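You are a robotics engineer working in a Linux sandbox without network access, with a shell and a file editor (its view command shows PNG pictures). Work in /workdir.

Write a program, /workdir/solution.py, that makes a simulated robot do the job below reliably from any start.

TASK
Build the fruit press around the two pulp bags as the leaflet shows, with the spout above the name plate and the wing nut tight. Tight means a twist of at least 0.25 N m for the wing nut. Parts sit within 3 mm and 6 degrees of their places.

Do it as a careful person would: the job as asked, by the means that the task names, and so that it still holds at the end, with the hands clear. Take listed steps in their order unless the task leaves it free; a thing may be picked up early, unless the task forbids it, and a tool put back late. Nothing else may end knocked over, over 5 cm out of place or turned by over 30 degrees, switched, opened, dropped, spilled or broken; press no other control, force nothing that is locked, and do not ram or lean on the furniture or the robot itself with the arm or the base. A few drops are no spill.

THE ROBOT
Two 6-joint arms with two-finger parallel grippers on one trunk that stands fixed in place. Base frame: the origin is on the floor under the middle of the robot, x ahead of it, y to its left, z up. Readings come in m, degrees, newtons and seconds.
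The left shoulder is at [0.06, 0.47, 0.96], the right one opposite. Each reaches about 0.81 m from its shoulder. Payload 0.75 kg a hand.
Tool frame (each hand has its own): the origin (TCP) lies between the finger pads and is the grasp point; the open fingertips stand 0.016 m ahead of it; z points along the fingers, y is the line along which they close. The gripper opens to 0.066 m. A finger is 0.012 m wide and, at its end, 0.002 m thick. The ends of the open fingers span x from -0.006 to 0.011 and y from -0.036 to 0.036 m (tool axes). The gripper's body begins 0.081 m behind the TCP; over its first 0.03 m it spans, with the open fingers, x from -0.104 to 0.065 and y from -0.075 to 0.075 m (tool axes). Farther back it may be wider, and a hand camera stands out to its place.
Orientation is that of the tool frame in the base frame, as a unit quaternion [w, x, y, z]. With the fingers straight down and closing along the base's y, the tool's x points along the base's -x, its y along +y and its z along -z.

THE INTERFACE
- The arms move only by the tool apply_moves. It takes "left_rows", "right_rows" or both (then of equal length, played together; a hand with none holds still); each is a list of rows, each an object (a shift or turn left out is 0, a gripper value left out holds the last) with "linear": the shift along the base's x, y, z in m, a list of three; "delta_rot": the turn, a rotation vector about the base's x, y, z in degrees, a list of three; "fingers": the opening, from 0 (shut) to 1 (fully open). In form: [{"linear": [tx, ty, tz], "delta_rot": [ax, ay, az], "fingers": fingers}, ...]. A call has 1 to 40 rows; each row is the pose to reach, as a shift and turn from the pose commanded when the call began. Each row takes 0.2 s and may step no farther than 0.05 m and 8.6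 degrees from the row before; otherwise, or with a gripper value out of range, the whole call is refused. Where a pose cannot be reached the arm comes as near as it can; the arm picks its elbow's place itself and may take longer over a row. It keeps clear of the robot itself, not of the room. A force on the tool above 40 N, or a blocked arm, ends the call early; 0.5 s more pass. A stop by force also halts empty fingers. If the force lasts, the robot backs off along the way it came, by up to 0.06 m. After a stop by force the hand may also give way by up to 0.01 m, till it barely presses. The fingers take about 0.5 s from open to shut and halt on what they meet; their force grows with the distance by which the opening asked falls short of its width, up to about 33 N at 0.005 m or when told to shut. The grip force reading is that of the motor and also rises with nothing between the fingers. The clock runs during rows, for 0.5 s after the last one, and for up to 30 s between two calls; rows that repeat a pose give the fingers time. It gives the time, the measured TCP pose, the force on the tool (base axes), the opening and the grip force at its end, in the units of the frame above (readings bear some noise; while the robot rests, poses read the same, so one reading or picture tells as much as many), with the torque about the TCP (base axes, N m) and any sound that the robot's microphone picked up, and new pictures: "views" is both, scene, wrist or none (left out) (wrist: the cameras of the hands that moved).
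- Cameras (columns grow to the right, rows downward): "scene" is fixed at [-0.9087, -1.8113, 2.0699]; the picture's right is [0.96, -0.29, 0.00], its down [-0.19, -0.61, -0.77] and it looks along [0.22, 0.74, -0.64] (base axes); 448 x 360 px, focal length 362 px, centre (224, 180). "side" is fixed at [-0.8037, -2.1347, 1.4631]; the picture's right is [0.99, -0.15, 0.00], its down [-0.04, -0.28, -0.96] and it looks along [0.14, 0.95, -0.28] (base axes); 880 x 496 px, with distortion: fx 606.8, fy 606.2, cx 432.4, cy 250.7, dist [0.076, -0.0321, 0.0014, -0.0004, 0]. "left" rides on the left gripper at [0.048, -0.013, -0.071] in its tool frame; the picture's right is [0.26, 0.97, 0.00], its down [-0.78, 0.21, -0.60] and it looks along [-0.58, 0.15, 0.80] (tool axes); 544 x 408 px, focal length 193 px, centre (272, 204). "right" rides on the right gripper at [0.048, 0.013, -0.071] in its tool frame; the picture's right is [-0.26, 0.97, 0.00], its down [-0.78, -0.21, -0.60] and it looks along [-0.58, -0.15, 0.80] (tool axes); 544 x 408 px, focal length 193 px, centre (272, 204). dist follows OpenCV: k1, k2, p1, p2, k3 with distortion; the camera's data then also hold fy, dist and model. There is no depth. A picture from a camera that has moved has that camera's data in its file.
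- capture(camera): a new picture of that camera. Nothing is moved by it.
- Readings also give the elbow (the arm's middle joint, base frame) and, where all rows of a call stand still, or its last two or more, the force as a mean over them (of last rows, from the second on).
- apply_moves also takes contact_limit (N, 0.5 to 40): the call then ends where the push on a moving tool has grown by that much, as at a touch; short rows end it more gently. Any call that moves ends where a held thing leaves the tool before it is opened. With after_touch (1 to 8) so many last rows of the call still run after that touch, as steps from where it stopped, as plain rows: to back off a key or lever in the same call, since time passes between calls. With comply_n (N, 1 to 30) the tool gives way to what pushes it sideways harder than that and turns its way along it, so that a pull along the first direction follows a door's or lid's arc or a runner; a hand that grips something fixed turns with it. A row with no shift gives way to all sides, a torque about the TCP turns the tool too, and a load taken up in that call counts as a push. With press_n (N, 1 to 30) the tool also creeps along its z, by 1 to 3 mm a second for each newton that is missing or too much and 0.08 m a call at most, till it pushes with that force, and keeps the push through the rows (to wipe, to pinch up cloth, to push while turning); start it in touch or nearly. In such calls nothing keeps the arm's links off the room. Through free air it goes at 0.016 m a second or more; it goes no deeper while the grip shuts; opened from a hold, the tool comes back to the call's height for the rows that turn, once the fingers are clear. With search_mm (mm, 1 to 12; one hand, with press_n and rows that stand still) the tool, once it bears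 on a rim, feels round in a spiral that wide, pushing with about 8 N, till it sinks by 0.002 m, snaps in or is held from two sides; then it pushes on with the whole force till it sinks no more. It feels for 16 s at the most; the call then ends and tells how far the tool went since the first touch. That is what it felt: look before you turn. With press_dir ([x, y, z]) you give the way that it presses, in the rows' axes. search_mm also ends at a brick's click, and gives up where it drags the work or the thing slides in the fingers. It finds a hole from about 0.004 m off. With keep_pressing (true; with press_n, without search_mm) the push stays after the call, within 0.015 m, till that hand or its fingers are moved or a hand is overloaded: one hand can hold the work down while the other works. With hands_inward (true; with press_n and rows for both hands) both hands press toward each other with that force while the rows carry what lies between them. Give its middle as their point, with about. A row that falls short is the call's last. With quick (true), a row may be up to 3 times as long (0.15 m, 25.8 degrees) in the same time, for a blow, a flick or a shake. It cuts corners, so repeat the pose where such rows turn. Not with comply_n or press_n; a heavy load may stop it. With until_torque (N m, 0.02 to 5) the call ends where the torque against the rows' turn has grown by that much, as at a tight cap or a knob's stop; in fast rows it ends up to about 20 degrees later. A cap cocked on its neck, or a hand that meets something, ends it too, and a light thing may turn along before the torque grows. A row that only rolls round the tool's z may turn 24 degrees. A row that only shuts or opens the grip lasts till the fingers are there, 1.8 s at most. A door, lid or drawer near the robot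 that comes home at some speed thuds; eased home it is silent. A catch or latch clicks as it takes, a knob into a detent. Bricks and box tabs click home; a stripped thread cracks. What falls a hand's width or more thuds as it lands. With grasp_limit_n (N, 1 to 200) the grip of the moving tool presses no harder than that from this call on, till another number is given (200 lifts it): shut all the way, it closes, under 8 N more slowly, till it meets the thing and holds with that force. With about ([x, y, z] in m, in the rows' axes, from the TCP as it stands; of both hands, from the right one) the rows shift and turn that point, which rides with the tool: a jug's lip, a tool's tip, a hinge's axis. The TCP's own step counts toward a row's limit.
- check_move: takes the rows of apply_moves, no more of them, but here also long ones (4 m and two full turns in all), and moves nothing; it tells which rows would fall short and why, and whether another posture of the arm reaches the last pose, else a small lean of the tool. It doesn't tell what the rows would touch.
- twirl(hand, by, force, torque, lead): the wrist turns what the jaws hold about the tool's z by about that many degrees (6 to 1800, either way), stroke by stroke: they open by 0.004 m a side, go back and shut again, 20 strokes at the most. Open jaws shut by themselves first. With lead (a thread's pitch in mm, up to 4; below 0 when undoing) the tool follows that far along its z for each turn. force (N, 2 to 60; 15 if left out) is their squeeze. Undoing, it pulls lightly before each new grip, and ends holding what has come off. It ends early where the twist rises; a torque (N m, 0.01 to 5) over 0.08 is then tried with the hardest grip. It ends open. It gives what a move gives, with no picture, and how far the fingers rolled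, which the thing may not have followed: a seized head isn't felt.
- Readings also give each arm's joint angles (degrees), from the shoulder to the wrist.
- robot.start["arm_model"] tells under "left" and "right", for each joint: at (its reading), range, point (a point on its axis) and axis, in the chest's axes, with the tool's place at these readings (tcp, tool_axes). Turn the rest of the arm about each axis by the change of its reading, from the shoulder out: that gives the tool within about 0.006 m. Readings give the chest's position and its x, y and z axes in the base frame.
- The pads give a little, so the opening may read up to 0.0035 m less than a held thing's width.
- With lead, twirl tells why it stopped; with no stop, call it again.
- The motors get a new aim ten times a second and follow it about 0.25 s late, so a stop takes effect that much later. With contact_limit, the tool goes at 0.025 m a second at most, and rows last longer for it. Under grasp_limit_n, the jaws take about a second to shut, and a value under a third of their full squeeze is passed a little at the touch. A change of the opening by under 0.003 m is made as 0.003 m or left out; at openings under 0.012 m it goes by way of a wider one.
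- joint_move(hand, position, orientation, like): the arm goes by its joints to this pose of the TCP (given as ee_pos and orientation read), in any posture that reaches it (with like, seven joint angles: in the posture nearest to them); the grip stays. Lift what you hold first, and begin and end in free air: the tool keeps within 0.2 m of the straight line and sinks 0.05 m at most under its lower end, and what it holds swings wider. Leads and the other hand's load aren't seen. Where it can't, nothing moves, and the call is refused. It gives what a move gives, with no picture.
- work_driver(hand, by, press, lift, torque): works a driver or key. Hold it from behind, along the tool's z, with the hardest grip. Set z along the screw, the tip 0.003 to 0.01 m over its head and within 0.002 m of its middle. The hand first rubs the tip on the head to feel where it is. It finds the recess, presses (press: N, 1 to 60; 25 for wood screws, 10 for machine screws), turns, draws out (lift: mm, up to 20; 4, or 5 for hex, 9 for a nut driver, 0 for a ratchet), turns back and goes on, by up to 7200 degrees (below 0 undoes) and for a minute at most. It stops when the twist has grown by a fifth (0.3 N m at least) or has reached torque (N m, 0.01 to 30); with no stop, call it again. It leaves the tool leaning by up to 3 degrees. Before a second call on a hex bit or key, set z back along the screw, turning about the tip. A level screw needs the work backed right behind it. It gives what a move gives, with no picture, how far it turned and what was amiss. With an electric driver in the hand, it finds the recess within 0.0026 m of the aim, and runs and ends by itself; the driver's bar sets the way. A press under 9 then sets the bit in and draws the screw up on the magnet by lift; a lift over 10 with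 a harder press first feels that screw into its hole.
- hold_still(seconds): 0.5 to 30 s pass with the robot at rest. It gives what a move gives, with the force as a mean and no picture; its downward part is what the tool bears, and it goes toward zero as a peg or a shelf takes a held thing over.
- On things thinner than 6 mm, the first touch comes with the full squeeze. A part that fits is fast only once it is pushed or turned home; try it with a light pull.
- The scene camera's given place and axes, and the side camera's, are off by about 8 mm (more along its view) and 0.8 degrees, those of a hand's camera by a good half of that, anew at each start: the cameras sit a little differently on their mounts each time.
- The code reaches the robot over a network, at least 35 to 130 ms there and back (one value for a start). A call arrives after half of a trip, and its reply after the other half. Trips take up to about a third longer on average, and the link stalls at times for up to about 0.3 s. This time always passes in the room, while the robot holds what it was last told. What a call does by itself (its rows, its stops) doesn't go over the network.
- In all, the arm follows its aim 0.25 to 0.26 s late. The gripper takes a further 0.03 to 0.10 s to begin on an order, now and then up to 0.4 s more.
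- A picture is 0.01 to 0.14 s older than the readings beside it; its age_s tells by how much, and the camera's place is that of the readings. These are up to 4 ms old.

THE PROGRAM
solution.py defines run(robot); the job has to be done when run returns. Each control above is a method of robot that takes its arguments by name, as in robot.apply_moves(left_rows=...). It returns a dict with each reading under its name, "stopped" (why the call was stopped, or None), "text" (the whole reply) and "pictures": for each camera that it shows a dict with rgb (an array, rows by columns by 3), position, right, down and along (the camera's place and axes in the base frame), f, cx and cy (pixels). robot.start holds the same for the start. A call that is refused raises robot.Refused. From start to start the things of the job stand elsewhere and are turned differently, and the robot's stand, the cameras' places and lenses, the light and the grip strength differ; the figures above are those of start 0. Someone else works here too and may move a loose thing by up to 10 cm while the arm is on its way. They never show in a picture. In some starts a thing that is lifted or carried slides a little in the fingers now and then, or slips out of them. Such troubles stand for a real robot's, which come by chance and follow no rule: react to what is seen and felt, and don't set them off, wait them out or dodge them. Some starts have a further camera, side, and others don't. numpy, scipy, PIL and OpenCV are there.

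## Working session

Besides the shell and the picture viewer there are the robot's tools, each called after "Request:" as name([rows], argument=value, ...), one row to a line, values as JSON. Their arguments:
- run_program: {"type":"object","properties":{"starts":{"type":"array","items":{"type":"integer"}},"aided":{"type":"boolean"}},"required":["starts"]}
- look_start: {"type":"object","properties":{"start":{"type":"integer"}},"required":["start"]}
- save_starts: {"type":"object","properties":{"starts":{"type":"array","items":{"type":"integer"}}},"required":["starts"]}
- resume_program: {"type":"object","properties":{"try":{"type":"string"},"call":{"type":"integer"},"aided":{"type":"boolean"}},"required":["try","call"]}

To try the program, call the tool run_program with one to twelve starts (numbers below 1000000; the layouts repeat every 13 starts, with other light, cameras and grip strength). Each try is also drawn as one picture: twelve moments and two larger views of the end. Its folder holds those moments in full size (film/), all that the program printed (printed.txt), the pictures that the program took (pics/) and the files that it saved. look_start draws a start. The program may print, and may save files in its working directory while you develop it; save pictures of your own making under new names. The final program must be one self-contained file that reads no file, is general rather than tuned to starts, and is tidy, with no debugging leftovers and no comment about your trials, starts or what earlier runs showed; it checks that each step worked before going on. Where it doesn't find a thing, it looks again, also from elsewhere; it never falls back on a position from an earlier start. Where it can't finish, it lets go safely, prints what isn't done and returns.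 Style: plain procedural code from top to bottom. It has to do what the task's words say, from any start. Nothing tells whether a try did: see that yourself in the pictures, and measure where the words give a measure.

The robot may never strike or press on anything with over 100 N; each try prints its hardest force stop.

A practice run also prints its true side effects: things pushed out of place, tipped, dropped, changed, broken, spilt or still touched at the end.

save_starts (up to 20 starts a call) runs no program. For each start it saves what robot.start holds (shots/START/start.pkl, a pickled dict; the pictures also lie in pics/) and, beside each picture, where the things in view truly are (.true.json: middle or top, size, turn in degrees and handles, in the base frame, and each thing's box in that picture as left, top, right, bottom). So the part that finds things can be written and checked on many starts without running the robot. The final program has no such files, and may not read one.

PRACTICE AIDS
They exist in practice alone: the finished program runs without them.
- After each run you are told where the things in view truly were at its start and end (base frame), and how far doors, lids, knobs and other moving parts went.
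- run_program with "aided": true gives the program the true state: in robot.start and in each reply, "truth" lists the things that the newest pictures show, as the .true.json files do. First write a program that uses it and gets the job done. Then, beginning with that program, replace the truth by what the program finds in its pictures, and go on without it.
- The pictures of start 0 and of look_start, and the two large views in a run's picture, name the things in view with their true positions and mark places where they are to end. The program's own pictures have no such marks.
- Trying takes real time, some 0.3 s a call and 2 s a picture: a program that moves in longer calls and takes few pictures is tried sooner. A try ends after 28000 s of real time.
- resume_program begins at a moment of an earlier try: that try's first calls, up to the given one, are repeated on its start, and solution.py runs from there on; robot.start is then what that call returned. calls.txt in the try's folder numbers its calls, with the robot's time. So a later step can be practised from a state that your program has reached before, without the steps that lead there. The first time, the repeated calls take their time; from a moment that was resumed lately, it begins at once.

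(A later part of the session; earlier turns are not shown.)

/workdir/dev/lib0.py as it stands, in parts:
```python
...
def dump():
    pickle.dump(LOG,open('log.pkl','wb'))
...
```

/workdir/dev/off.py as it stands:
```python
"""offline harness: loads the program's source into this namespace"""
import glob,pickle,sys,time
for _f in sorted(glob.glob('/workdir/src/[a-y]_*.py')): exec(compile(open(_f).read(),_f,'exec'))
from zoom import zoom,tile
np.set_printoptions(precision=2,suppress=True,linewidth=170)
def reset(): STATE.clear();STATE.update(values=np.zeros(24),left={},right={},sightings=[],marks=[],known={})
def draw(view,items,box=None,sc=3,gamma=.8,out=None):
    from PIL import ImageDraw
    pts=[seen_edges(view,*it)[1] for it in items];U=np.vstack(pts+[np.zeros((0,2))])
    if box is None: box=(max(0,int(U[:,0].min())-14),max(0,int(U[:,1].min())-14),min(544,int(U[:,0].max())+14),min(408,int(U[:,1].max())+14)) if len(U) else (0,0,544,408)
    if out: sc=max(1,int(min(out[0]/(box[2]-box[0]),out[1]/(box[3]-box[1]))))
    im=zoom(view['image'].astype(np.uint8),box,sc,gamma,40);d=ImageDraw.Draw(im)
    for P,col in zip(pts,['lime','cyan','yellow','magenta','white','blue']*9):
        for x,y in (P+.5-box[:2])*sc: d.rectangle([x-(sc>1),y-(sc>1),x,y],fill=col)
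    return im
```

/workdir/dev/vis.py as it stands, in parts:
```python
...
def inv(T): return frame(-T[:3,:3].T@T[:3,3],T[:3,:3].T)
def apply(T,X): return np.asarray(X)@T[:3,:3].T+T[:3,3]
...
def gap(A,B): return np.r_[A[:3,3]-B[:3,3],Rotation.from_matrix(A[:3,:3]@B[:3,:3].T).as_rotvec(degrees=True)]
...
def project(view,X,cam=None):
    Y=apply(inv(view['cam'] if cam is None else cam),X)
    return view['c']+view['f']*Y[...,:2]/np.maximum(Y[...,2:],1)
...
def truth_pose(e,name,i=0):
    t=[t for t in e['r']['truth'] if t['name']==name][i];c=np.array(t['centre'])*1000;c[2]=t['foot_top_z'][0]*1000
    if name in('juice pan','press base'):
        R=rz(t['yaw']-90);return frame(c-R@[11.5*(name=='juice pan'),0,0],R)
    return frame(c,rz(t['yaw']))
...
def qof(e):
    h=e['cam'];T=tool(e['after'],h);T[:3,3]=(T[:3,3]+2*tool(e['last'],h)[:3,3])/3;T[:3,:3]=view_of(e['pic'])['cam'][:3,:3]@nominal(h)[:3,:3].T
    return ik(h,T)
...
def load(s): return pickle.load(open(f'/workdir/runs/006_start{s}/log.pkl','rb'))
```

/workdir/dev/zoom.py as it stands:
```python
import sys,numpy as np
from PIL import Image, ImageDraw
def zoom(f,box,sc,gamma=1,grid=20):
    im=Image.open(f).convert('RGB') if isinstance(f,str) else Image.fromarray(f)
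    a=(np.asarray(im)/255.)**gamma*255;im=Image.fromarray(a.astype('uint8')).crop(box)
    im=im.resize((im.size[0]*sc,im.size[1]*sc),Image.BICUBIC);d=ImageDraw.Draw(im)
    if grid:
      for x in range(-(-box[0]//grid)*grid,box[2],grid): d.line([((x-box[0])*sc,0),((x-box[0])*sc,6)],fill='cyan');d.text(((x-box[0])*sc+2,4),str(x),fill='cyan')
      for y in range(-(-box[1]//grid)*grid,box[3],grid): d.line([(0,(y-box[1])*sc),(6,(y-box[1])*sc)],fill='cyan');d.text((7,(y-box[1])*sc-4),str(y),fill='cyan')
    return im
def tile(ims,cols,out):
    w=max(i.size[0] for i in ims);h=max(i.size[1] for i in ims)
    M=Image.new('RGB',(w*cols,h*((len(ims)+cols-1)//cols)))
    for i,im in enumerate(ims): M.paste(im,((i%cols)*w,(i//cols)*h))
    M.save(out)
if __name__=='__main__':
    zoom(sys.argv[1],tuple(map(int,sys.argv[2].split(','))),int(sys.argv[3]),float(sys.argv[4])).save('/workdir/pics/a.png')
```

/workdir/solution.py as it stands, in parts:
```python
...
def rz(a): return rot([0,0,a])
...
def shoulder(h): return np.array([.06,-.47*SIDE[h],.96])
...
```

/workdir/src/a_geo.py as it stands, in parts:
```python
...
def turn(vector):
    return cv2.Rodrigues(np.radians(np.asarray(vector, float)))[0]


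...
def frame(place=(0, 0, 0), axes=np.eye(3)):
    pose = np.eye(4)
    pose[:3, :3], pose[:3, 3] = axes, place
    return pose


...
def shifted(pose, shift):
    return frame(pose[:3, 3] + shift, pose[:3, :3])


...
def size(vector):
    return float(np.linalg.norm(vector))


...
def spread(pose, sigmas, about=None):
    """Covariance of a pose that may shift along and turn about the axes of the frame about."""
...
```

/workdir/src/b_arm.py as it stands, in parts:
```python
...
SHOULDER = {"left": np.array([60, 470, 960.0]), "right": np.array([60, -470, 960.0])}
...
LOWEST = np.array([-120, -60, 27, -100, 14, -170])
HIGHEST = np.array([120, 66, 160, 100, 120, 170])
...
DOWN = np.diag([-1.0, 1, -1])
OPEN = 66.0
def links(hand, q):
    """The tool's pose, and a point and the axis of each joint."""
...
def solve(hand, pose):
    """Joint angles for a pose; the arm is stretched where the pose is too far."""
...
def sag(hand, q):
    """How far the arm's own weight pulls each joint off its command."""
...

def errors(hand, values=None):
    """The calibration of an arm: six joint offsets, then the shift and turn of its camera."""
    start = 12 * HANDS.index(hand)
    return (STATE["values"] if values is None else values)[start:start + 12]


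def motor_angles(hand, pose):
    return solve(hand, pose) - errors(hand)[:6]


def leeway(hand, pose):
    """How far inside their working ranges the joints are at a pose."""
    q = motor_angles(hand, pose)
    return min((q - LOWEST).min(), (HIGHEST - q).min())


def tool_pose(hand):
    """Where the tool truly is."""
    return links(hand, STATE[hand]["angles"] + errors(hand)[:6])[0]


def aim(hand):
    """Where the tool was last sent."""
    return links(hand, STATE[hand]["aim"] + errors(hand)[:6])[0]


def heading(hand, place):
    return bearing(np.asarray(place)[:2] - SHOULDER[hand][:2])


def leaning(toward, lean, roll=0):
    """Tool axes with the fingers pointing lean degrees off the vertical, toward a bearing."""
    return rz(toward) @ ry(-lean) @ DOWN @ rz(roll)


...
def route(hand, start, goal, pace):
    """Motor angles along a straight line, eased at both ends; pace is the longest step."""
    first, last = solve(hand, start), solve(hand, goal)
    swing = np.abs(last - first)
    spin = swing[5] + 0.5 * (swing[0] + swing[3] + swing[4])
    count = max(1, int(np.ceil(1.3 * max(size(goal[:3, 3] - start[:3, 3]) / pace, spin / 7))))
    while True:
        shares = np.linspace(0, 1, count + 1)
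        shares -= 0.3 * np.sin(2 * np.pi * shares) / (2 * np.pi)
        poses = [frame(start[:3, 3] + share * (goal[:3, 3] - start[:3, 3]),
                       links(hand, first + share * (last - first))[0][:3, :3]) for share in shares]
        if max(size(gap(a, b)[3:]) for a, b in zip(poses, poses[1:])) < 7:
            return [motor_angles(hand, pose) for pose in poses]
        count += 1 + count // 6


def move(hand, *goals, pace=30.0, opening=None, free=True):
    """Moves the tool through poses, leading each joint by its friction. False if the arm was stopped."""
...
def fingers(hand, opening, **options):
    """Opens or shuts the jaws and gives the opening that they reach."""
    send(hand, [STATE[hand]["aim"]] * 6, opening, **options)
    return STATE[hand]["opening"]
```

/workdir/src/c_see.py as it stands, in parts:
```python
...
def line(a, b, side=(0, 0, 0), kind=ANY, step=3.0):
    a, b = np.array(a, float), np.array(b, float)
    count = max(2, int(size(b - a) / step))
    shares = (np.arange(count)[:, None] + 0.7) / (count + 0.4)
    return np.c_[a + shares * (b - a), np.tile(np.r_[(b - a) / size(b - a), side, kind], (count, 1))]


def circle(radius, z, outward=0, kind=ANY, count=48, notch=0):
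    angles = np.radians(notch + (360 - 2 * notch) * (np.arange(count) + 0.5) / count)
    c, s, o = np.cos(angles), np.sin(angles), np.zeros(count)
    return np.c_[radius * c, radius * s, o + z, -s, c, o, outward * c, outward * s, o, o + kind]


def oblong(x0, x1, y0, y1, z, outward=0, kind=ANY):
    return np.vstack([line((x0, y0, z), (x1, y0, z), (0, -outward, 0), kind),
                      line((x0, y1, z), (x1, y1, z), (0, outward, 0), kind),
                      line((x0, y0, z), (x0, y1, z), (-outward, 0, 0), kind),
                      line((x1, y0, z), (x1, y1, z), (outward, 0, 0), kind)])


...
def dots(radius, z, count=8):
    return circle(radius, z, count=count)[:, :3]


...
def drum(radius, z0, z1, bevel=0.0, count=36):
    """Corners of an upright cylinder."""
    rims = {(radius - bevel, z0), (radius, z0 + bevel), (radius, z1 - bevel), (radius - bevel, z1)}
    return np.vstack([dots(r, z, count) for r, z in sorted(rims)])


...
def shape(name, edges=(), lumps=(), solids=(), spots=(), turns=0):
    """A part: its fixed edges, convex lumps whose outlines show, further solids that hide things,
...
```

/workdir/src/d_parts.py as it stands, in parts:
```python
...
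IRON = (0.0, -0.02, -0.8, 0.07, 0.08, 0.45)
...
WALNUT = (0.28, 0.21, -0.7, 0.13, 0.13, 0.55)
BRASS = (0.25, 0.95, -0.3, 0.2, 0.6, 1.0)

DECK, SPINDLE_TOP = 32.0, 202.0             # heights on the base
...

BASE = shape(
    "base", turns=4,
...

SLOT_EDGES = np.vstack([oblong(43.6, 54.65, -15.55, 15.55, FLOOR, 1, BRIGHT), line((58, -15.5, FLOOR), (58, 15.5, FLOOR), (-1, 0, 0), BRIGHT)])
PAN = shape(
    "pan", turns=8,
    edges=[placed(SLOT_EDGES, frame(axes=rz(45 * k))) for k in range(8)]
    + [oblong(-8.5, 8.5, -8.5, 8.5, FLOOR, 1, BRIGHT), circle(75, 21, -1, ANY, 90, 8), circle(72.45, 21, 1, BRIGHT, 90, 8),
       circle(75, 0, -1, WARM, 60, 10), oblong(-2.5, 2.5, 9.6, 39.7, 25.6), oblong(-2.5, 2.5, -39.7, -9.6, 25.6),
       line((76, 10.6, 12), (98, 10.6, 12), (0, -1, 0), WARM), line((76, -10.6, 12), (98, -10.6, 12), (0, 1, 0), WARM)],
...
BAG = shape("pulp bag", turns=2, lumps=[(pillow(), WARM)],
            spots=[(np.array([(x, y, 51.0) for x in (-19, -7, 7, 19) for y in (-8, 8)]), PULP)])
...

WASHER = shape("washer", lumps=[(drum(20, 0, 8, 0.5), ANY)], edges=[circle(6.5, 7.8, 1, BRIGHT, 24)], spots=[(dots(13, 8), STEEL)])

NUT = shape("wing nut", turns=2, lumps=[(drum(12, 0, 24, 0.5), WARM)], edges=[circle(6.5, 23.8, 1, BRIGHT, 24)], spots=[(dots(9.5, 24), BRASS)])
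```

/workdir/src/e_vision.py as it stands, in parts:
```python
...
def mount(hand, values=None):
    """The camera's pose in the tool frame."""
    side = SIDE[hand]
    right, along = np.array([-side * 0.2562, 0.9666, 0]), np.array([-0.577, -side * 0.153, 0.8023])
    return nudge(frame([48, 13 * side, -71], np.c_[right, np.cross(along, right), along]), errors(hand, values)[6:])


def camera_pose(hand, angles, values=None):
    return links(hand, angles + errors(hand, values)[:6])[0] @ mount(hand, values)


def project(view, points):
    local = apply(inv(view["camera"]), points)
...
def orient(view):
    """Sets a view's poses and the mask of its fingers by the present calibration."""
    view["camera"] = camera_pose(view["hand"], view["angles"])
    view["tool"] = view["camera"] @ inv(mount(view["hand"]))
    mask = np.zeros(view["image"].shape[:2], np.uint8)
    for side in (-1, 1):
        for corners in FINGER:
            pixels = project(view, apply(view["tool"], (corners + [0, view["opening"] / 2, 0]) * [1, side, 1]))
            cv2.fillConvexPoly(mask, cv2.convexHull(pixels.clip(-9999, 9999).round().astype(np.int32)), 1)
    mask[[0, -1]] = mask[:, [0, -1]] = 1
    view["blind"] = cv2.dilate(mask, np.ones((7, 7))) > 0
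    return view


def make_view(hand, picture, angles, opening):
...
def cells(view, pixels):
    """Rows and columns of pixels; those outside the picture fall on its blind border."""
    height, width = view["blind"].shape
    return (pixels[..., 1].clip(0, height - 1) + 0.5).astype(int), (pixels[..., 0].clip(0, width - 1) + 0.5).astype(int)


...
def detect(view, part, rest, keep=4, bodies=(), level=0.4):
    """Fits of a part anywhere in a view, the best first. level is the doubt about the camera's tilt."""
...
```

View /workdir/pics/a.png

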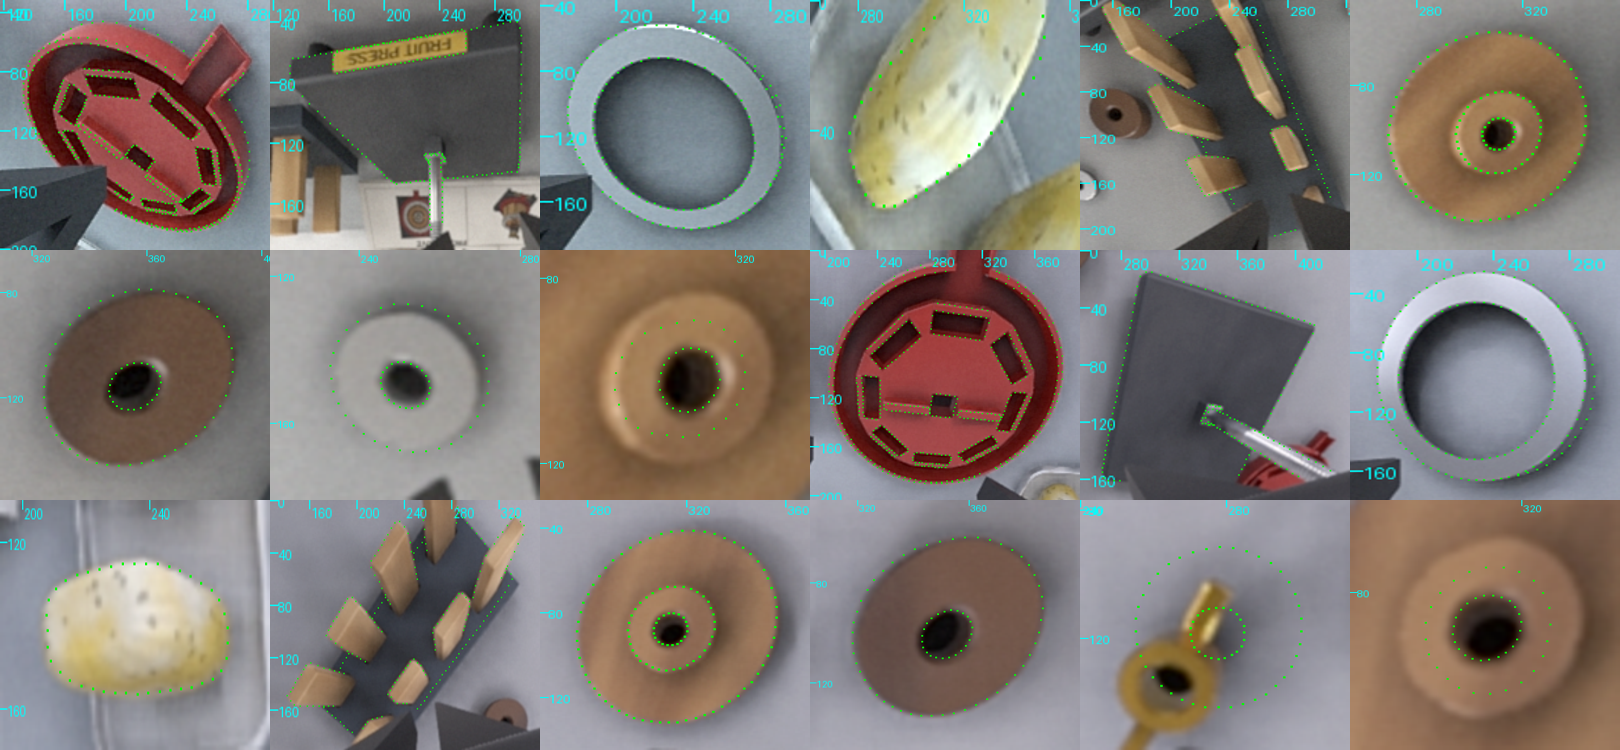

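```bash
cd /workdir/dev; cat > t2.py <<'E'
import vis
from off import *
C={'right':pickle.load(open('c4.pkl','rb')),'left':pickle.load(open('c3.pkl','rb'))};OUT={}
for s in (0,3,5,8):
    reset();L=vis.load(s);D=[]
    for h in HANDS: errors(h)[:]=np.r_[C[h][s][0],gap(C[h][s][1],mount(h))]
    for e,pe in zip(L[1:],L):
        v=make_view(e['cam'],e['pic'],vis.qof(e),e['after'][e['cam']+'_opening']*1000)
        for part,tn in ((PAN,'juice pan'),(BASE,'press base'),(HOOP,'basket hoop'),(FULL_RACK,'basket stave'),(PLATE,'pressing plate'),(SPACER,'spacer block')):
            Ts=[vis.truth_pose(e,tn,i) for i in range(sum(t['name']==tn for t in e['r']['truth']))]
            if part is FULL_RACK:
                if len(Ts)<8: continue
                T=np.mean(Ts,0);T[2,3]=750;T[:3,:3]=Ts[0][:3,:3];Ts=[T]
            for T in Ts:
                if size(T[:3,3]-v['camera'][:3,3])>380 or v['blind'][cells(v,project(v,apply(T,part['corners'])))].mean()>.35: continue
                f=fit(v,part,T,spread(T,[5,5,3,.5,.5,1]),count=600)
                if f['merit']>.45: D.append((e['cam'],v['angles'],part['name'],T,v['camera'],f,np.sign(v['angles']-vis.qof(pe))))
    OUT[s]=D;print(s,len(D))
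pickle.dump(OUT,open('t2.pkl','wb'))
E
python t2.py; cat > t3.py <<'E'
from off import *
OUT=pickle.load(open('t2.pkl','rb'));reset()
EX={'none':[], 'grav':[12,13,14,15],'len':[16,17,18],'sh':[19,20,21],'scale':[22,23,24,25,26,27],'back':[28,29,30,31,32,33]}
SG=np.r_[2,1.5,1.5,5,1.5,3,5,5,5,.4,.4,.4, [2]*4, 5,5,5, 5,5,5,[1.5]*6,[.3]*6]
for s in OUT:
  for h in HANDS:
    D=[]
    for hh,q,name,T,cam,f,dr in OUT[s]:
        if hh==h: D.append((q,T,inv(cam)@f['pose'],np.linalg.cholesky(np.linalg.inv(np.linalg.inv(f['information']+np.eye(6)*1e-4)+np.diag([.25]*3+[.02,.02,.1]))).T,sag(h,q),dr))
    for nm,ex in EX.items():
        ix=list(range(12))+ex
        def res(y):
            x=np.zeros(34);x[ix]=y;M=mount(h,np.r_[x[:12],x[:12]]);r=[]
            for q,T,Z,W,g,dr in D:
                tl,p,a=links(h,q+x[:6]+g*np.r_[0,x[12:16],0]+x[22:28]/100*(q-[20,25,85,0,60,0])+x[28:]*dr)
                tl=shifted(tl,(p[2]-p[1])*x[16]/306+(p[3]-p[2])*x[17]/300+a[1]*x[18]+x[19:22])
                r.append(W@gap(tl@M@Z,T))
            return np.r_[np.ravel(r),y/SG[ix]]
        o=least_squares(res,np.zeros(len(ix)) if nm=='none' else np.r_[x0,np.zeros(len(ex))],loss='soft_l1',f_scale=2,ftol=1e-4)
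        if nm=='none': x0=o.x;print(s,h,len(D),round(o.cost),x0)
        else: print('    ',nm,round(o.cost),o.x[12:])
E
python t3.py
```

```text
0 98
3 75
5 86
8 79
0 left 40 58 [ 1.09  0.28 -0.39 -2.98  0.31  2.36  7.74  0.11 -3.43  0.02  0.   -0.05]
     grav 48 [-0.13 -0.34  0.3   0.54]
     len 46 [ 0.28  0.83 -1.13]
     sh 42 [ 0.04 -1.74 -2.04]
     scale 46 [-0.13 -0.08  0.1  -0.21 -0.08 -0.01]
     back 53 [-0.01 -0.03 -0.02 -0.   -0.02 -0.03]
0 right 58 131 [-0.92 -0.16 -0.18  2.22  0.83 -0.89  8.59  6.05 -1.22  0.02  0.02 -0.03]
     grav 122 [-0.29 -0.02 -0.18  0.12]
     len 122 [-0.42  1.2  -0.5 ]
     sh 90 [ 3.15 -1.97 -1.89]
     scale 118 [-0.15 -0.51 -0.13 -0.01 -0.19 -0.02]
     back 123 [-0.02 -0.03 -0.01 -0.03 -0.02 -0.07]
3 left 32 155 [ 2.3   0.86 -0.81 -6.74  0.06  1.   -3.29  5.69  7.76 -0.3  -0.04 -0.04]
     grav 132 [-0.24 -1.53 -0.89 -0.16]
     len 76 [ 1.6   2.05 -3.98]
     sh 71 [ 0.66 -5.24 -1.15]
     scale 103 [-0.88  0.59  1.15  0.24  0.67  0.06]
     back 138 [-0.03 -0.03  0.03 -0.02  0.   -0.09]
3 right 43 255 [-0.49  0.61 -1.2   0.91  2.25  1.62  3.71 -0.63  0.8   0.36 -0.11  0.04]
     grav 223 [-0.43 -0.6  -0.45  1.19]
     len 181 [ 3.1   2.45 -1.25]
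     sh 90 [ 5.62  0.16 -0.73]
     scale 116 [-1.14 -0.27  0.5   0.41  0.3  -0.03]
     back 213 [-0.14  0.03  0.06 -0.05 -0.   -0.1 ]
5 left 39 288 [-1.39 -0.57  0.64  4.73 -0.74  1.22 -1.55  5.09  6.35  0.28 -0.15 -0.04]
     grav 225 [ 0.5   1.06  1.08 -0.53]
     len 148 [-3.01 -2.48  2.92]
     sh 114 [-3.53  4.44 -1.55]
     scale 175 [ 0.84 -0.08 -0.83 -0.61 -0.37 -0.07]
     back 234 [ 0.06  0.04 -0.06  0.07  0.03  0.03]
5 right 47 349 [-0.58  0.37 -1.11  0.72  2.47  0.32  1.35 -1.21 -3.18 -0.21  0.14  0.01]
     grav 326 [-0.6  -0.78 -0.74 -0.44]
     len 286 [ 3.43  2.53 -1.31]
     sh 91 [ 6.87 -0.29 -1.18]
     scale 170 [-1.17 -0.43  0.36  0.21  0.14  0.03]
     back 333 [-0.05 -0.07 -0.03 -0.07 -0.06  0.04]
8 left 33 48 [-0.24  0.28 -0.16  0.33  0.34  2.73  3.03  7.11  0.93  0.15  0.03 -0.08]
     grav 41 [-0.07 -0.1  -0.65  0.01]
     len 38 [ 0.45  0.38 -1.96]
     sh 38 [1.82 0.65 1.21]
     scale 37 [-0.37 -0.08  0.09  0.39  0.11 -0.01]
     back 45 [ 0.   -0.01  0.01  0.03  0.   -0.04]
8 right 46 418 [-1.19  1.11 -1.7   2.09  3.14  0.18 -4.97  4.31 -2.41  0.05 -0.03 -0.02]
     grav 375 [-0.45 -1.76 -0.8   0.83]
     len 335 [ 4.45  3.11 -3.19]
     sh 154 [ 9.13 -1.51  0.9 ]
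     scale 230 [-1.67 -0.34  0.98  0.88  0.88  0.09]
     back 364 [-0.07  0.03  0.15  0.14  0.14 -0.16]
```

```bash
cd /workdir/src; python - <<'E'
s=open('b_arm.py').read()
a=s.index('def errors(');b=s.index('def heading(')
s=s[:a]+'''def errors(hand, values=None):
    """The calibration of an arm: six joint offsets, the shift and turn of its camera, the shift of its shoulder."""
    start = 15 * HANDS.index(hand)
    return (STATE["values"] if values is None else values)[start:start + 15]


def true_pose(hand, angles, values=None):
    known = errors(hand, values)
    return shifted(links(hand, angles + known[:6])[0], known[12:])


def motor_angles(hand, pose):
    known = errors(hand)
    return solve(hand, shifted(pose, -known[12:])) - known[:6]


def leeway(hand, pose):
    """How far inside their working ranges the joints are at a pose."""
    q = motor_angles(hand, pose)
    return min((q - LOWEST).min(), (HIGHEST - q).min())


def tool_pose(hand):
    """Where the tool truly is."""
    return true_pose(hand, STATE[hand]["angles"])


def aim(hand):
    """Where the tool was last sent."""
    return true_pose(hand, STATE[hand]["aim"])


'''+s[b:]
s=s.replace('''    first, last = solve(hand, start), solve(hand, goal)''','''    first, last = motor_angles(hand, start), motor_angles(hand, goal)''').replace("links(hand, first + share * (last - first))[0][:3, :3])","true_pose(hand, first + share * (last - first))[:3, :3])")
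open('b_arm.py','w').write(s)
s=open('e_vision.py').read()
s=s.replace("errors(hand, values)[6:])","errors(hand, values)[6:12])").replace('''def camera_pose(hand, angles, values=None):
    return links(hand, angles + errors(hand, values)[:6])[0] @ mount(hand, values)


''','').replace('''    view["camera"] = camera_pose(view["hand"], view["angles"])
    view["tool"] = view["camera"] @ inv(mount(view["hand"]))
''','''    view["tool"] = true_pose(view["hand"], view["angles"])
    view["camera"] = view["tool"] @ mount(view["hand"])
''').replace("np.array([-side * 0.2562, 0.9666, 0]), np.array([-0.577, -side * 0.153, 0.8023])","np.array([-side * 0.25624, 0.96661, 0]), np.array([-0.57684, -side * 0.15292, 0.80241])")
open('e_vision.py','w').write(s)
s=open('d_parts.py').read()
a=s.index('BASE = shape(');b=s.index('SLOT_EDGES =')
s=s[:a]+'''SPINDLE = np.vstack([drum(5.6, 48, 197, count=16), dots(4, SPINDLE_TOP, 16)])
BASE = shape("base", turns=2, lumps=[(box(-80, 80, -80, 80, 12, DECK, 2.5), ANY), (SPINDLE, ANY)],
             edges=[oblong(-8, 8, -8, 8, 48)], solids=[box(-8, 8, -8, 8, DECK, 48)],
             spots=[(np.vstack([dots(95, DECK, 4), dots(68, DECK)]), IRON)])
NAME_PLATE = line((80.2, -44, 21.5), (80.2, 44, 21.5), step=5)[:, :3]

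'''+s[b:]
s=s.replace("drum(20, 0, 8, 0.5)","drum(18, 0, 6, 0.5)").replace("circle(6.5, 7.8, 1","circle(6.5, 5.8, 1").replace("dots(13, 8)","dots(12, 6)").replace("BRASS = (0.25, 0.95, -0.3, 0.2, 0.6, 1.0)","BRASS = (0.22, 1.05, -0.3, 0.18, 0.5, 1.0)")
open('d_parts.py','w').write(s)
E
cat > f_calib.py <<'E'
# ---------------------------------------------------------------- calibration

ERROR_SIZES = np.tile([2, 1.5, 1.5, 5, 1.5, 3, 5, 5, 5, 0.3, 0.3, 0.3, 5, 5, 2], 2)
OVERHEAD = TABLE + 260      # the tool clears everything at this height
LOOKOUTS = {"left": [(500, 150), (430, 330), (620, 300), (450, -50), (640, 100), (330, 130), (550, 480), (300, 400)],
            "right": [(530, -90), (430, -230), (430, -430), (580, -300), (580, -520), (310, -330), (400, 30), (400, -600),
                      (270, -130), (680, -150)]}
STANCES = [(25, 15, 60), (15, -15, 125), (35, 0, 75), (25, -20, 0), (15, 15, -65), (30, 10, -125), (35, -15, -70), (10, 0, 0)]


def vantage(hand, place, distance, lean=0, bank=0, roll=0, lowest=OVERHEAD):
    """A pose within reach from which the camera sees a place clear of the fingers."""
    axes = rz(heading(hand, place)) @ turn([bank, 0, 0]) @ leaning(0, lean, roll)
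    pose = frame(place - axes @ (mount(hand)[:3, 3] + distance * np.array([-0.1, 0, 1])), axes)
    pose[2, 3] = max(pose[2, 3], lowest)
    for _ in range(60):
        if leeway(hand, pose) > 2:
            break
        outward = 8 * np.sign(motor_angles(hand, pose)[2] - 60)
        pose = shifted(pose, rz(heading(hand, place))[:, 0] * outward)
    return pose


def view_from_above(hand, place):
    """Looks at a place on the table from clear above."""
    lean = np.clip((size(place[:2] - SHOULDER[hand][:2]) - 480) / 7, 0, 35)
    move(hand, vantage(hand, np.r_[place[:2], TABLE], 330 / np.cos(np.radians(lean)), lean))
    return look(hand)


def rise(hand, height=OVERHEAD):
    """Lifts the tool, drawing it in as far as its reach demands."""
    pose = aim(hand)
    pose[2, 3] = max(pose[2, 3], height)
    while motor_angles(hand, pose)[2] < LOWEST[2]:
        pose = shifted(pose, -5 * rz(heading(hand, pose[:3, 3]))[:, 0])
    move(hand, pose)


def park(hand):
    rise(hand)
    move(hand, frame([380, SHOULDER[hand][1], OVERHEAD + 20], DOWN), opening=OPEN)


def mark_pose(index, values=None):
    x, y, angle = (STATE["values"] if values is None else values)[30 + 3 * index:33 + 3 * index]
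    return frame([x, y, TABLE], rz(angle))


def adjust(values, sightings):
    """The calibration and the places of the landmarks that best explain the sightings."""
    def misfits(values):
        mounts = {hand: mount(hand, values) for hand in HANDS}
        return np.concatenate([values[:30] / ERROR_SIZES] + [
            weight @ gap(inv(true_pose(hand, angles, values) @ mounts[hand]) @ mark_pose(index, values), pose)
            for hand, angles, index, pose, weight in sightings])
    return least_squares(misfits, values, loss="soft_l1", f_scale=2, ftol=1e-4, max_nfev=25)


def record(view, part, found, period):
    """Adds a sighting of a landmark to the calibration. A landmark that has moved counts as a new one."""
    to_camera = np.kron(np.eye(2), view["camera"][:3, :3].T)
    doubt = np.linalg.inv(found["information"] + 1e-4 * np.eye(6)) + np.diag([0.2] * 3 + [0.02] * 3)
    weight = np.linalg.cholesky(np.linalg.inv(to_camera @ doubt @ to_camera.T)).T
    values, pose = STATE["values"], found["pose"]
    options = [((len(values) - 30) // 3, np.r_[values, pose[:2, 3], yaw(pose)])]
    if part["name"] in STATE["marks"]:
        options.insert(0, (STATE["marks"][part["name"]], values))
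    for index, start in options:
        twist = period * round((yaw(mark_pose(index, start)) - yaw(pose)) / period)
        sighting = (view["hand"], view["angles"], index, inv(view["camera"]) @ pose @ frame(axes=rz(twist)), weight)
        result = adjust(start, STATE["sightings"] + [sighting])
        if result.cost < STATE["misfit"] + 18:
            STATE["sightings"].append(sighting)
            STATE["values"], STATE["misfit"], STATE["marks"][part["name"]] = result.x, result.cost, index
            return True
    return False


def sight_landmarks(view):
    """Uses the base and the pan in a view for the calibration. True if one of them served."""
    served = False
    for part, period in ((BASE, 90), (PAN, 45)):
        level = 1 if any(sighting[0] == view["hand"] for sighting in STATE["sightings"]) else 3.5
        for found in detect(view, part, frame([0, 0, TABLE]), 2, level=level)[:1]:
            if found["merit"] > 0.45 and in_sight(view, part, found["pose"]) > 0.6 and record(view, part, found, period):
                served = True
                orient(view)
    return served


def in_sight(view, part, pose):
    """The share of a part that is in the picture and not behind the fingers."""
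    points = np.vstack([spots for spots, _ in part["spots"]])
    return 1 - view["blind"][cells(view, project(view, apply(pose, points)))].mean()


def calibrate(hand):
    """Finds the errors of an arm's readings from views of the base and the pan. Gives these views."""
    rise(hand)
    views = []
    for place in LOOKOUTS[hand]:
        view = view_from_above(hand, np.array(place))
        if sight_landmarks(view):
            views.append(view)
            break
    if not views:
        raise RuntimeError("neither the base nor the pan is to be seen")
    for count, (lean, bank, roll) in enumerate(STANCES * 2):
        if count >= len(STANCES) and len(views) >= len(STANCES):
            break
        places = [mark_pose(index)[:3, 3] for index in STATE["marks"].values()]
        place = min(places, key=lambda p: size(p - SHOULDER[hand]))
        move(hand, vantage(hand, place + [0, 0, 30], 320, lean, bank, roll + 15 * (count // len(STANCES))))
        view = look(hand)
        if sight_landmarks(view):
            views.append(view)
    if len(views) < 6:
        raise RuntimeError(f"the {hand} arm could not be calibrated")
    return views


E
cat > z_run.py <<'E'
def begin(robot):
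    STATE.update(robot=robot, left={}, right={}, values=np.zeros(30), sightings=[], marks={}, misfit=0.0, seen={})
    take_readings(robot.start)
    for hand in HANDS:
        angles = STATE[hand]["angles"]
        STATE[hand].update(aim=angles, command=links(hand, angles - sag(hand, angles))[0])


E
cat > /workdir/dev/hooks.py <<'E'
# ---- development hooks
import pickle as _pk, time as _tm, traceback as _tb, sys as _sys, base64 as _b64
np.set_printoptions(precision=1, suppress=True, linewidth=170)
_VIEWS, _N, _OUT = [], [0], []
def note(*a):
    _OUT.append(f"[{_N[0]} v{len(_VIEWS)-1}] " + " ".join(f"{x:.2f}" if isinstance(x, (float, np.floating)) else str(x) for x in a))
_look0, _take0 = look, take_readings
def take_readings(reply):
    _take0(reply)
    if reply is not STATE["robot"].start: _N[0] += 1
    if reply.get("stopped"): note("STOPPED", reply["stopped"])
    for l in reply["text"].split("\n"):
        if not l.startswith(("time", "left", "right", "chest")) and l.strip() and l != reply.get("stopped") and "picture" not in l[:60] and ".png" not in l: note("TEXT", l[:200])
def look(hand):
    v = _look0(hand)
    p = STATE["reply"]["pictures"][hand]
    v["log"] = dict(hand=hand, pic={k: p[k] for k in ("rgb", "f", "cx", "cy")}, angles=v["angles"], opening=v["opening"], values=STATE["values"].copy(),
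                    cast=STATE[hand]["cast"], truth=STATE["reply"].get("truth"), call=_N[0], who=_sys._getframe(1).f_code.co_name, fits=[])
    _VIEWS.append(v["log"])
    return v
_fit0 = fit
def fit(view, part, guess, doubt, bodies=(), *a, **k):
    f = _fit0(view, part, guess, doubt, bodies, *a, **k)
    view["log"]["fits"].append((part["name"], guess, doubt, [(b["name"], p) for b, p in bodies], f, _sys._getframe(1).f_code.co_name))
    return f
def checkpoint(name):
    _pk.dump(({k: v for k, v in STATE.items() if k not in ("robot", "reply")}, _N[0]), open(f"ck_{name}.pkl", "wb"))
    note("CHECKPOINT", name, "time", STATE["reply"]["time"])
def restore(robot, blob):
    s, _N[0] = _pk.loads(_b64.b64decode(blob))
    STATE.update(s, robot=robot)
    take_readings(robot.start)
def run(robot):
    t = _tm.time()
    try:
        main(robot)
    except Exception:
        note(_tb.format_exc()); print(_tb.format_exc()[-400:])
    _pk.dump(_VIEWS, open("views.pkl", "wb"))
    note("real", _tm.time() - t, "cpu", _tm.process_time())
    open("notes.txt", "w").write("\n".join(_OUT) + "\n")
E
cat > /workdir/dev/x1.py <<'E'
def main(robot):
    begin(robot)
    park("right")
    for hand in HANDS:
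        calibrate(hand); note(hand, errors(hand), len(STATE["sightings"]), STATE["misfit"], STATE["values"][30:])
        park(hand)
    checkpoint("cal")
    for hand, part, z in (("left", BAG, 4), ("right", NUT, 0), ("right", WASHER, 0)):
        for place in LOOKOUTS[hand][1:]:
            F = detect(view_from_above(hand, np.array(place)), part, frame([0, 0, TABLE + z]))
            note(part["name"], [round(f["merit"], 2) for f in F])
            if F and F[0]["merit"] > .33 and F[0]["pose"][1, 3] < 460: break
        X = F[0]["pose"][:3, 3] + [0, 0, 20]
        for lean, bank, roll in ([(30, 0, 0), (30, 20, 60), (35, 15, 140), (25, -15, -140), (30, -25, -60), (40, 0, 0), (35, 25, 0)] if part is BAG else [(0, 0, 0), (15, 20, 70), (0, 0, 140), (25, -20, -70), (30, 0, 0), (20, 30, 0), (20, -30, 0)]):
            move(hand, vantage(hand, X, 140, lean, bank, roll, TABLE + (110 if part is BAG else 70))); look(hand)
        note("done", part["name"], X)
        park(hand) if hand == "left" else rise(hand)
    X = np.array([330, 60, 1000.])
    for roll in (0, 90, -90):
        move("left", frame(X, leaning(-90, 0, roll)), opening=30)
        for z, lean in ((1075, 80), (985, 100)):
            P = frame([300, -90, z - 25], leaning(80, lean, 90)); note(motor_angles("right", P))
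            P = vantage("right", X + [0, 0, 75], 190, 55 if z > 1000 else 40, 0, 0, 1000); P = frame([250, -100, z + 40], leaning(65, 55, 0))
            move("right", P); look("right"); _VIEWS[-1]["other"] = tool_pose("left")
    park("left"); park("right")
E
cd /workdir; cat > dev/mk.sh <<'E'
#!/bin/bash
# mk.sh script [checkpoint]: builds a development solution.py
cd /workdir; cat src/*.py dev/hooks.py > solution.py
[ -n "$2" ] && echo "BLOB = '$(base64 -w0 $2)'" >> solution.py
cat dev/$1.py >> solution.py; python -m py_compile solution.py
E
chmod +x dev/mk.sh; dev/mk.sh x1; cd dev; python - <<'E'
from off import *
STATE.update(values=np.zeros(30))
for z in (1115,1025): print(motor_angles('right',frame([250,-100,z],leaning(65,55,0))))
for r in (0,90,-90): print(motor_angles('left',frame([330,60,1000],leaning(-90,0,r))))
E
```

```text
[ 61.41 -19.81 116.1    6.1   28.9   -7.41]
[ 61.41 -14.95 129.72  16.06  10.7  -17.86]
[ 56.63  27.4   62.46  -0.    90.14 -33.37]
[  56.63   27.4    62.46   -0.     90.14 -123.37]
[56.63 27.4  62.46 -0.   90.14 56.63]
```

```bash
cd /workdir; python - <<'E'
s=open('dev/x1.py').read()
a=s.index("        for z, lean in ((1075");b=s.index('            move("right", P)')
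s=s[:a]+"        for z in (1075, 1000):\n            P = frame([400, -110, z], leaning(113, 88, 90))\n"+s[b:]
s=s.replace("for roll in (0, 90, -90):","for roll in (-23, 67, -113):")
open('dev/x1.py','w').write(s)
E
dev/mk.sh x1; cd dev; python - <<'E'
from off import *
STATE.update(values=np.zeros(30))
for z in (1075,1000): print(motor_angles('right',frame([400,-110,z],leaning(113,88,90))))
E
```

```text
[ 22.87  25.01  89.56  88.13  89.29 -24.56]
[ 22.87  32.17  93.57  88.3   88.94 -35.73]
```

Request:
run_program(starts=[0,3,5,8], aided=true)

```text
start 0: the program ran to its end; ended at 399 s after 140 calls; force stops 0; side effects: none; picture: runs/008_start0/film.png
truly, at the start (base frame, m): press base middle [0.547, 0.023, 0.851], turned -88.0 degrees; juice pan middle [0.541, 0.205, 0.763], turned -86.0 degrees; pulp bag middle [0.634, 0.364, 0.781], turned -2.0 degrees; pulp bag middle [0.636, 0.424, 0.781], turned -2.0 degrees; basket stave middle [0.557, -0.141, 0.798], turned -71.0 degrees; basket stave middle [0.574, -0.19, 0.798], turned -71.0 degrees; basket stave middle [0.591, -0.239, 0.798], turned -71.0 degrees; basket stave middle [0.607, -0.288, 0.798], turned -71.0 degrees; basket stave middle [0.611, -0.123, 0.798], turned -71.0 degrees; basket stave middle [0.627, -0.172, 0.798], turned -71.0 degrees; basket stave middle [0.644, -0.221, 0.798], turned -71.0 degrees; basket stave middle [0.66, -0.271, 0.798], turned -71.0 degrees; basket hoop middle [0.46, 0.425, 0.758], turned -72.0 degrees; pressing plate middle [0.496, -0.42, 0.765], turned -75.0 degrees; spacer block middle [0.484, -0.102, 0.759], turned -88.0 degrees; spacer block middle [0.484, -0.171, 0.759], turned -106.0 degrees
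truly, at the end (base frame, m): press base middle [0.547, 0.023, 0.851], turned -88.0 degrees; juice pan middle [0.541, 0.205, 0.763], turned -86.0 degrees; pulp bag middle [0.634, 0.364, 0.781], turned -2.0 degrees; pulp bag middle [0.636, 0.424, 0.781], turned -2.0 degrees; basket stave middle [0.557, -0.141, 0.798], turned -71.0 degrees; basket stave middle [0.574, -0.19, 0.798], turned -71.0 degrees; basket stave middle [0.591, -0.239, 0.798], turned -71.0 degrees; basket stave middle [0.607, -0.288, 0.798], turned -71.0 degrees; basket stave middle [0.611, -0.123, 0.798], turned -71.0 degrees; basket stave middle [0.627, -0.172, 0.798], turned -71.0 degrees; basket stave middle [0.644, -0.221, 0.798], turned -71.0 degrees; basket stave middle [0.66, -0.271, 0.798], turned -71.0 degrees; basket hoop middle [0.46, 0.425, 0.758], turned -72.0 degrees; pressing plate middle [0.496, -0.42, 0.765], turned -75.0 degrees; spacer block middle [0.484, -0.102, 0.759], turned -88.0 degrees; spacer block middle [0.484, -0.171, 0.759], turned -106.0 degrees

start 3: the program ran to its end; ended at 317 s after 109 calls; force stops 1, the hardest at 40 N; side effects: press base is still touched; picture: runs/008_start3/film.png
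truly, at the start (base frame, m): press base middle [0.561, -0.191, 0.851], turned -86.0 degrees; juice pan middle [0.506, 0.014, 0.763], turned -88.0 degrees; pulp bag middle [0.711, 0.178, 0.781], turned 14.0 degrees; pulp bag middle [0.696, 0.236, 0.781], turned 14.0 degrees; basket stave middle [0.564, -0.336, 0.798], turned -89.0 degrees; basket stave middle [0.565, -0.388, 0.798], turned -89.0 degrees; basket stave middle [0.566, -0.44, 0.798], turned -89.0 degrees; basket stave middle [0.567, -0.492, 0.798], turned -89.0 degrees; basket stave middle [0.62, -0.335, 0.798], turned -89.0 degrees; basket stave middle [0.621, -0.387, 0.798], turned -89.0 degrees; basket stave middle [0.622, -0.439, 0.798], turned -89.0 degrees; basket stave middle [0.623, -0.491, 0.798], turned -89.0 degrees; basket hoop middle [0.419, 0.235, 0.758], turned -88.0 degrees; pressing plate middle [0.537, -0.585, 0.765], turned -79.0 degrees; spacer block middle [0.402, -0.247, 0.759], turned -91.0 degrees; spacer block middle [0.49, -0.349, 0.759], turned -91.0 degrees
truly, at the end (base frame, m): press base middle [0.567, -0.191, 0.855], turned -86.0 degrees; juice pan middle [0.506, 0.014, 0.763], turned -88.0 degrees; pulp bag middle [0.711, 0.178, 0.781], turned 14.0 degrees; pulp bag middle [0.696, 0.236, 0.781], turned 14.0 degrees; basket stave middle [0.564, -0.336, 0.798], turned -89.0 degrees; basket stave middle [0.565, -0.388, 0.798], turned -89.0 degrees; basket stave middle [0.566, -0.44, 0.798], turned -89.0 degrees; basket stave middle [0.567, -0.492, 0.798], turned -89.0 degrees; basket stave middle [0.62, -0.335, 0.798], turned -89.0 degrees; basket stave middle [0.621, -0.387, 0.798], turned -89.0 degrees; basket stave middle [0.622, -0.439, 0.798], turned -89.0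 degrees; basket stave middle [0.623, -0.491, 0.798], turned -89.0 degrees; basket hoop middle [0.419, 0.235, 0.758], turned -88.0 degrees; pressing plate middle [0.537, -0.585, 0.765], turned -79.0 degrees; spacer block middle [0.402, -0.247, 0.759], turned -91.0 degrees; spacer block middle [0.49, -0.349, 0.759], turned -91.0 degrees
(STATE["robot"].apply_moves(**{hand + "_rows": rows}, **options))
                  ~~~~~~~~~~~~~~~~~~~~~~~~~~^^^^^^^^^^^^^^^^^^^^^^^^^^^^^^^^^^^^^
           ~~~~~~~~~~~~^^
Refused: row 1 steps farther than a row can; nothing moved

start 5: the program ran to its end; ended at 404 s after 141 calls; force stops 0; side effects: none; picture: runs/008_start5/film.png
truly, at the start (base frame, m): press base middle [0.523, -0.067, 0.851], turned -84.0 degrees; juice pan middle [0.545, 0.111, 0.763], turned -90.0 degrees; pulp bag middle [0.648, 0.262, 0.781], turned 6.0 degrees; pulp bag middle [0.642, 0.321, 0.781], turned 6.0 degrees; basket stave middle [0.591, -0.237, 0.798], turned -97.0 degrees; basket stave middle [0.585, -0.288, 0.798], turned -97.0 degrees; basket stave middle [0.578, -0.34, 0.798], turned -97.0 degrees; basket stave middle [0.572, -0.392, 0.798], turned -97.0 degrees; basket stave middle [0.647, -0.244, 0.798], turned -97.0 degrees; basket stave middle [0.64, -0.295, 0.798], turned -97.0 degrees; basket stave middle [0.634, -0.347, 0.798], turned -97.0 degrees; basket stave middle [0.628, -0.398, 0.798], turned -97.0 degrees; basket hoop middle [0.48, 0.294, 0.758], turned -67.0 degrees; pressing plate middle [0.532, -0.521, 0.765], turned -66.0 degrees; spacer block middle [0.384, -0.112, 0.759], turned -69.0 degrees; spacer block middle [0.38, -0.203, 0.759], turned -86.0 degrees
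truly, at the end (base frame, m): press base middle [0.523, -0.067, 0.851], turned -84.0 degrees; juice pan middle [0.545, 0.111, 0.763], turned -90.0 degrees; pulp bag middle [0.648, 0.262, 0.781], turned 6.0 degrees; pulp bag middle [0.642, 0.321, 0.781], turned 6.0 degrees; basket stave middle [0.591, -0.237, 0.798], turned -97.0 degrees; basket stave middle [0.585, -0.288, 0.798], turned -97.0 degrees; basket stave middle [0.578, -0.34, 0.798], turned -97.0 degrees; basket stave middle [0.572, -0.392, 0.798], turned -97.0 degrees; basket stave middle [0.647, -0.244, 0.798], turned -97.0 degrees; basket stave middle [0.64, -0.295, 0.798], turned -97.0 degrees; basket stave middle [0.634, -0.347, 0.798], turned -97.0 degrees; basket stave middle [0.628, -0.398, 0.798], turned -97.0 degrees; basket hoop middle [0.48, 0.294, 0.758], turned -67.0 degrees; pressing plate middle [0.532, -0.521, 0.765], turned -66.0 degrees; spacer block middle [0.384, -0.112, 0.759], turned -69.0 degrees; spacer block middle [0.38, -0.203, 0.759], turned -86.0 degrees

start 8: the program ran to its end; ended at 396 s after 139 calls; force stops 0; side effects: none; picture: runs/008_start8/film.png
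truly, at the start (base frame, m): press base middle [0.498, -0.068, 0.851], turned -72.0 degrees; juice pan middle [0.528, 0.125, 0.763], turned -90.0 degrees; pulp bag middle [0.639, 0.257, 0.781], turned 1.0 degrees; pulp bag middle [0.638, 0.317, 0.781], turned 1.0 degrees; basket stave middle [0.575, -0.22, 0.798], turned -85.0 degrees; basket stave middle [0.579, -0.272, 0.798], turned -85.0 degrees; basket stave middle [0.584, -0.324, 0.798], turned -85.0 degrees; basket stave middle [0.588, -0.376, 0.798], turned -85.0 degrees; basket stave middle [0.631, -0.216, 0.798], turned -85.0 degrees; basket stave middle [0.635, -0.267, 0.798], turned -85.0 degrees; basket stave middle [0.639, -0.319, 0.798], turned -85.0 degrees; basket stave middle [0.644, -0.371, 0.798], turned -85.0 degrees; basket hoop middle [0.489, 0.331, 0.758], turned -55.0 degrees; pressing plate middle [0.526, -0.523, 0.765], turned -87.0 degrees; spacer block middle [0.455, -0.228, 0.759], turned -83.0 degrees; spacer block middle [0.488, -0.319, 0.759], turned -84.0 degrees
truly, at the end (base frame, m): press base middle [0.498, -0.068, 0.851], turned -72.0 degrees; juice pan middle [0.528, 0.125, 0.763], turned -90.0 degrees; pulp bag middle [0.639, 0.257, 0.781], turned 1.0 degrees; pulp bag middle [0.638, 0.317, 0.781], turned 1.0 degrees; basket stave middle [0.575, -0.22, 0.798], turned -85.0 degrees; basket stave middle [0.579, -0.272, 0.798], turned -85.0 degrees; basket stave middle [0.584, -0.324, 0.798], turned -85.0 degrees; basket stave middle [0.588, -0.376, 0.798], turned -85.0 degrees; basket stave middle [0.631, -0.216, 0.798], turned -85.0 degrees; basket stave middle [0.635, -0.267, 0.798], turned -85.0 degrees; basket stave middle [0.639, -0.319, 0.798], turned -85.0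 degrees; basket stave middle [0.644, -0.371, 0.798], turned -85.0 degrees; basket hoop middle [0.489, 0.331, 0.758], turned -55.0 degrees; pressing plate middle [0.526, -0.523, 0.765], turned -87.0 degrees; spacer block middle [0.455, -0.228, 0.759], turned -83.0 degrees; spacer block middle [0.488, -0.319, 0.759], turned -84.0 degrees
```

```bash
cd /workdir; for s in 0 3 5 8; do grep -v "^ \|^Trace" runs/008_start$s/notes.txt | cut -c1-220; done
```

```text
[26 v8] left [-0.   0.  -0.1 -3.   0.2  2.2  7.9  0.5 -4.   0.1 -0.  -0.   0.  -0.  -1.2] 15 44.75 [ 555.5   32.3 -176.9  556.8  215.2 -175.3  557.   215.2 -175.3]
[52 v17] right [-0.7 -0.5  0.1  2.2  0.7 -0.7  9.5  5.8 -2.5 -0.1 -0.1 -0.   0.6 -1.4 -1.2] 28 81.46 [ 546.8   24.  -178.   551.4  207.4 -176.4  551.4  207.5 -176.3]
[54 v17] CHECKPOINT cal time 166.30
[56 v18] pulp bag [np.float64(0.45), np.float64(0.14)]
[73 v25] done pulp bag [631.5 366.1 774.4]
[77 v26] wing nut [np.float64(0.46), np.float64(0.1), np.float64(0.1)]
[96 v33] done wing nut [ 401.6 -314.   769.6]
[99 v34] washer [np.float64(0.54), np.float64(0.34), np.float64(0.28), np.float64(0.17)]
[117 v41] done washer [ 391.2 -199.2  770.1]
[140 v47] real 217.36 cpu 36.67
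[25 v8] left [ 0.   0.5 -0.2 -6.7  0.   0.8 -3.6  6.5  5.3 -0.1  0.1 -0.  -0.   0.  -1.6] 13 13.38 [ 532.4   36.5 -176.4  582.9 -168.    95.6]
[51 v17] right [-0.3  0.3 -0.5  0.7  2.2  2.   3.9 -0.2 -3.2  0.4 -0.1  0.   0.9  0.9 -0.2] 26 71.54 [ 514.1   17.2 -178.6  557.  -190.2   93.4]
[53 v17] CHECKPOINT cal time 166.40
[55 v18] pulp bag [np.float64(0.21), np.float64(0.17), np.float64(0.07), np.float64(0.06)]
[57 v19] pulp bag [np.float64(0.2), np.float64(0.19), np.float64(0.07)]
[59 v20] pulp bag [np.float64(0.38), np.float64(0.37), np.float64(0.09), np.float64(0.04)]
[76 v27] done pulp bag [690.6 235.3 774. ]
[80 v28] wing nut [np.float64(0.11), np.float64(0.07), np.float64(0.06), np.float64(0.04)]
[82 v29] wing nut [np.float64(0.45), np.float64(0.17), np.float64(0.12)]
[101 v36] done wing nut [ 374.3 -565.8  769.6]
[104 v37] washer [np.float64(0.34), np.float64(0.24), np.float64(0.21), np.float64(0.16)]
[105 v37] STOPPED stopped in row 11 (right hand): the force on the tool passed its limit at 40 N (the readings are from after the stop); the commanded pose is now the measured one
[105 v37] TEXT stops so far: 1, the hardest at 40 N
[106 v37] TEXT stops so far: 1, the hardest at 40 N
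[107 v38] TEXT stops so far: 1, the hardest at 40 N
[108 v38] TEXT stops so far: 1, the hardest at 40 N
[108 v39] Traceback (most recent call last):
Refused: row 1 steps farther than a row can; nothing moved

[108 v39] real 178.53 cpu 33.60
[25 v8] left [-0.  -0.1 -0.5  4.8 -0.5  1.7 -1.   4.1  6.6  0.1 -0.2 -0.  -0.  -0.  -1.7] 14 27.49 [551.3  94.9 179.5 514.  -82.8 -85.5]
[50 v17] right [-0.6 -0.2  0.   0.8  2.3  0.9  1.6 -1.9 -6.4 -0.2  0.2  0.   0.  -4.9 -0.3] 26 59.63 [554.3 103.8 179.9 518.3 -74.8 -85. ]
[52 v17] CHECKPOINT cal time 163.90
[54 v18] pulp bag [np.float64(0.42), np.float64(0.41)]
[71 v25] done pulp bag [649.6 252.4 774.3]
[75 v26] wing nut [np.float64(0.18), np.float64(0.13), np.float64(0.09), np.float64(0.09)]
[77 v27] wing nut [np.float64(0.48), np.float64(0.19), np.float64(0.08)]
[96 v34] done wing nut [ 405.4 -491.4  769.7]
[99 v35] washer [np.float64(0.56), np.float64(0.4), np.float64(0.33), np.float64(0.25)]
[118 v42] done washer [ 417.5 -323.1  770.2]
[141 v48] real 216.04 cpu 34.33
[25 v8] left [-0.   0.2  0.1  0.4  0.2  3.1  3.   6.4  0.8  0.1  0.1 -0.   0.   0.   1.4] 14 25.78 [537.  123.2 180.1 495.2 -70.3 -71.8]
[50 v17] right [-0.9 -0.3  0.3  1.9  2.6  0.4 -4.5  3.9 -1.9 -0.  -0.3 -0.   0.5 -2.7 -0. ] 24 51.38 [534.2 122.7 179.8 491.  -70.9 -72.2]
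[52 v17] CHECKPOINT cal time 161.60
[54 v18] pulp bag [np.float64(0.4), np.float64(0.38)]
[71 v25] done pulp bag [631.  314.7 774.4]
[75 v26] wing nut [np.float64(0.41), np.float64(0.09), np.float64(0.08)]
[94 v33] done wing nut [ 408.  -337.1  769.5]
[97 v34] washer [np.float64(0.51), np.float64(0.22), np.float64(0.21), np.float64(0.2)]
[116 v41] done washer [ 446.2 -411.5  769.8]
[139 v47] real 208.91 cpu 30.81
```

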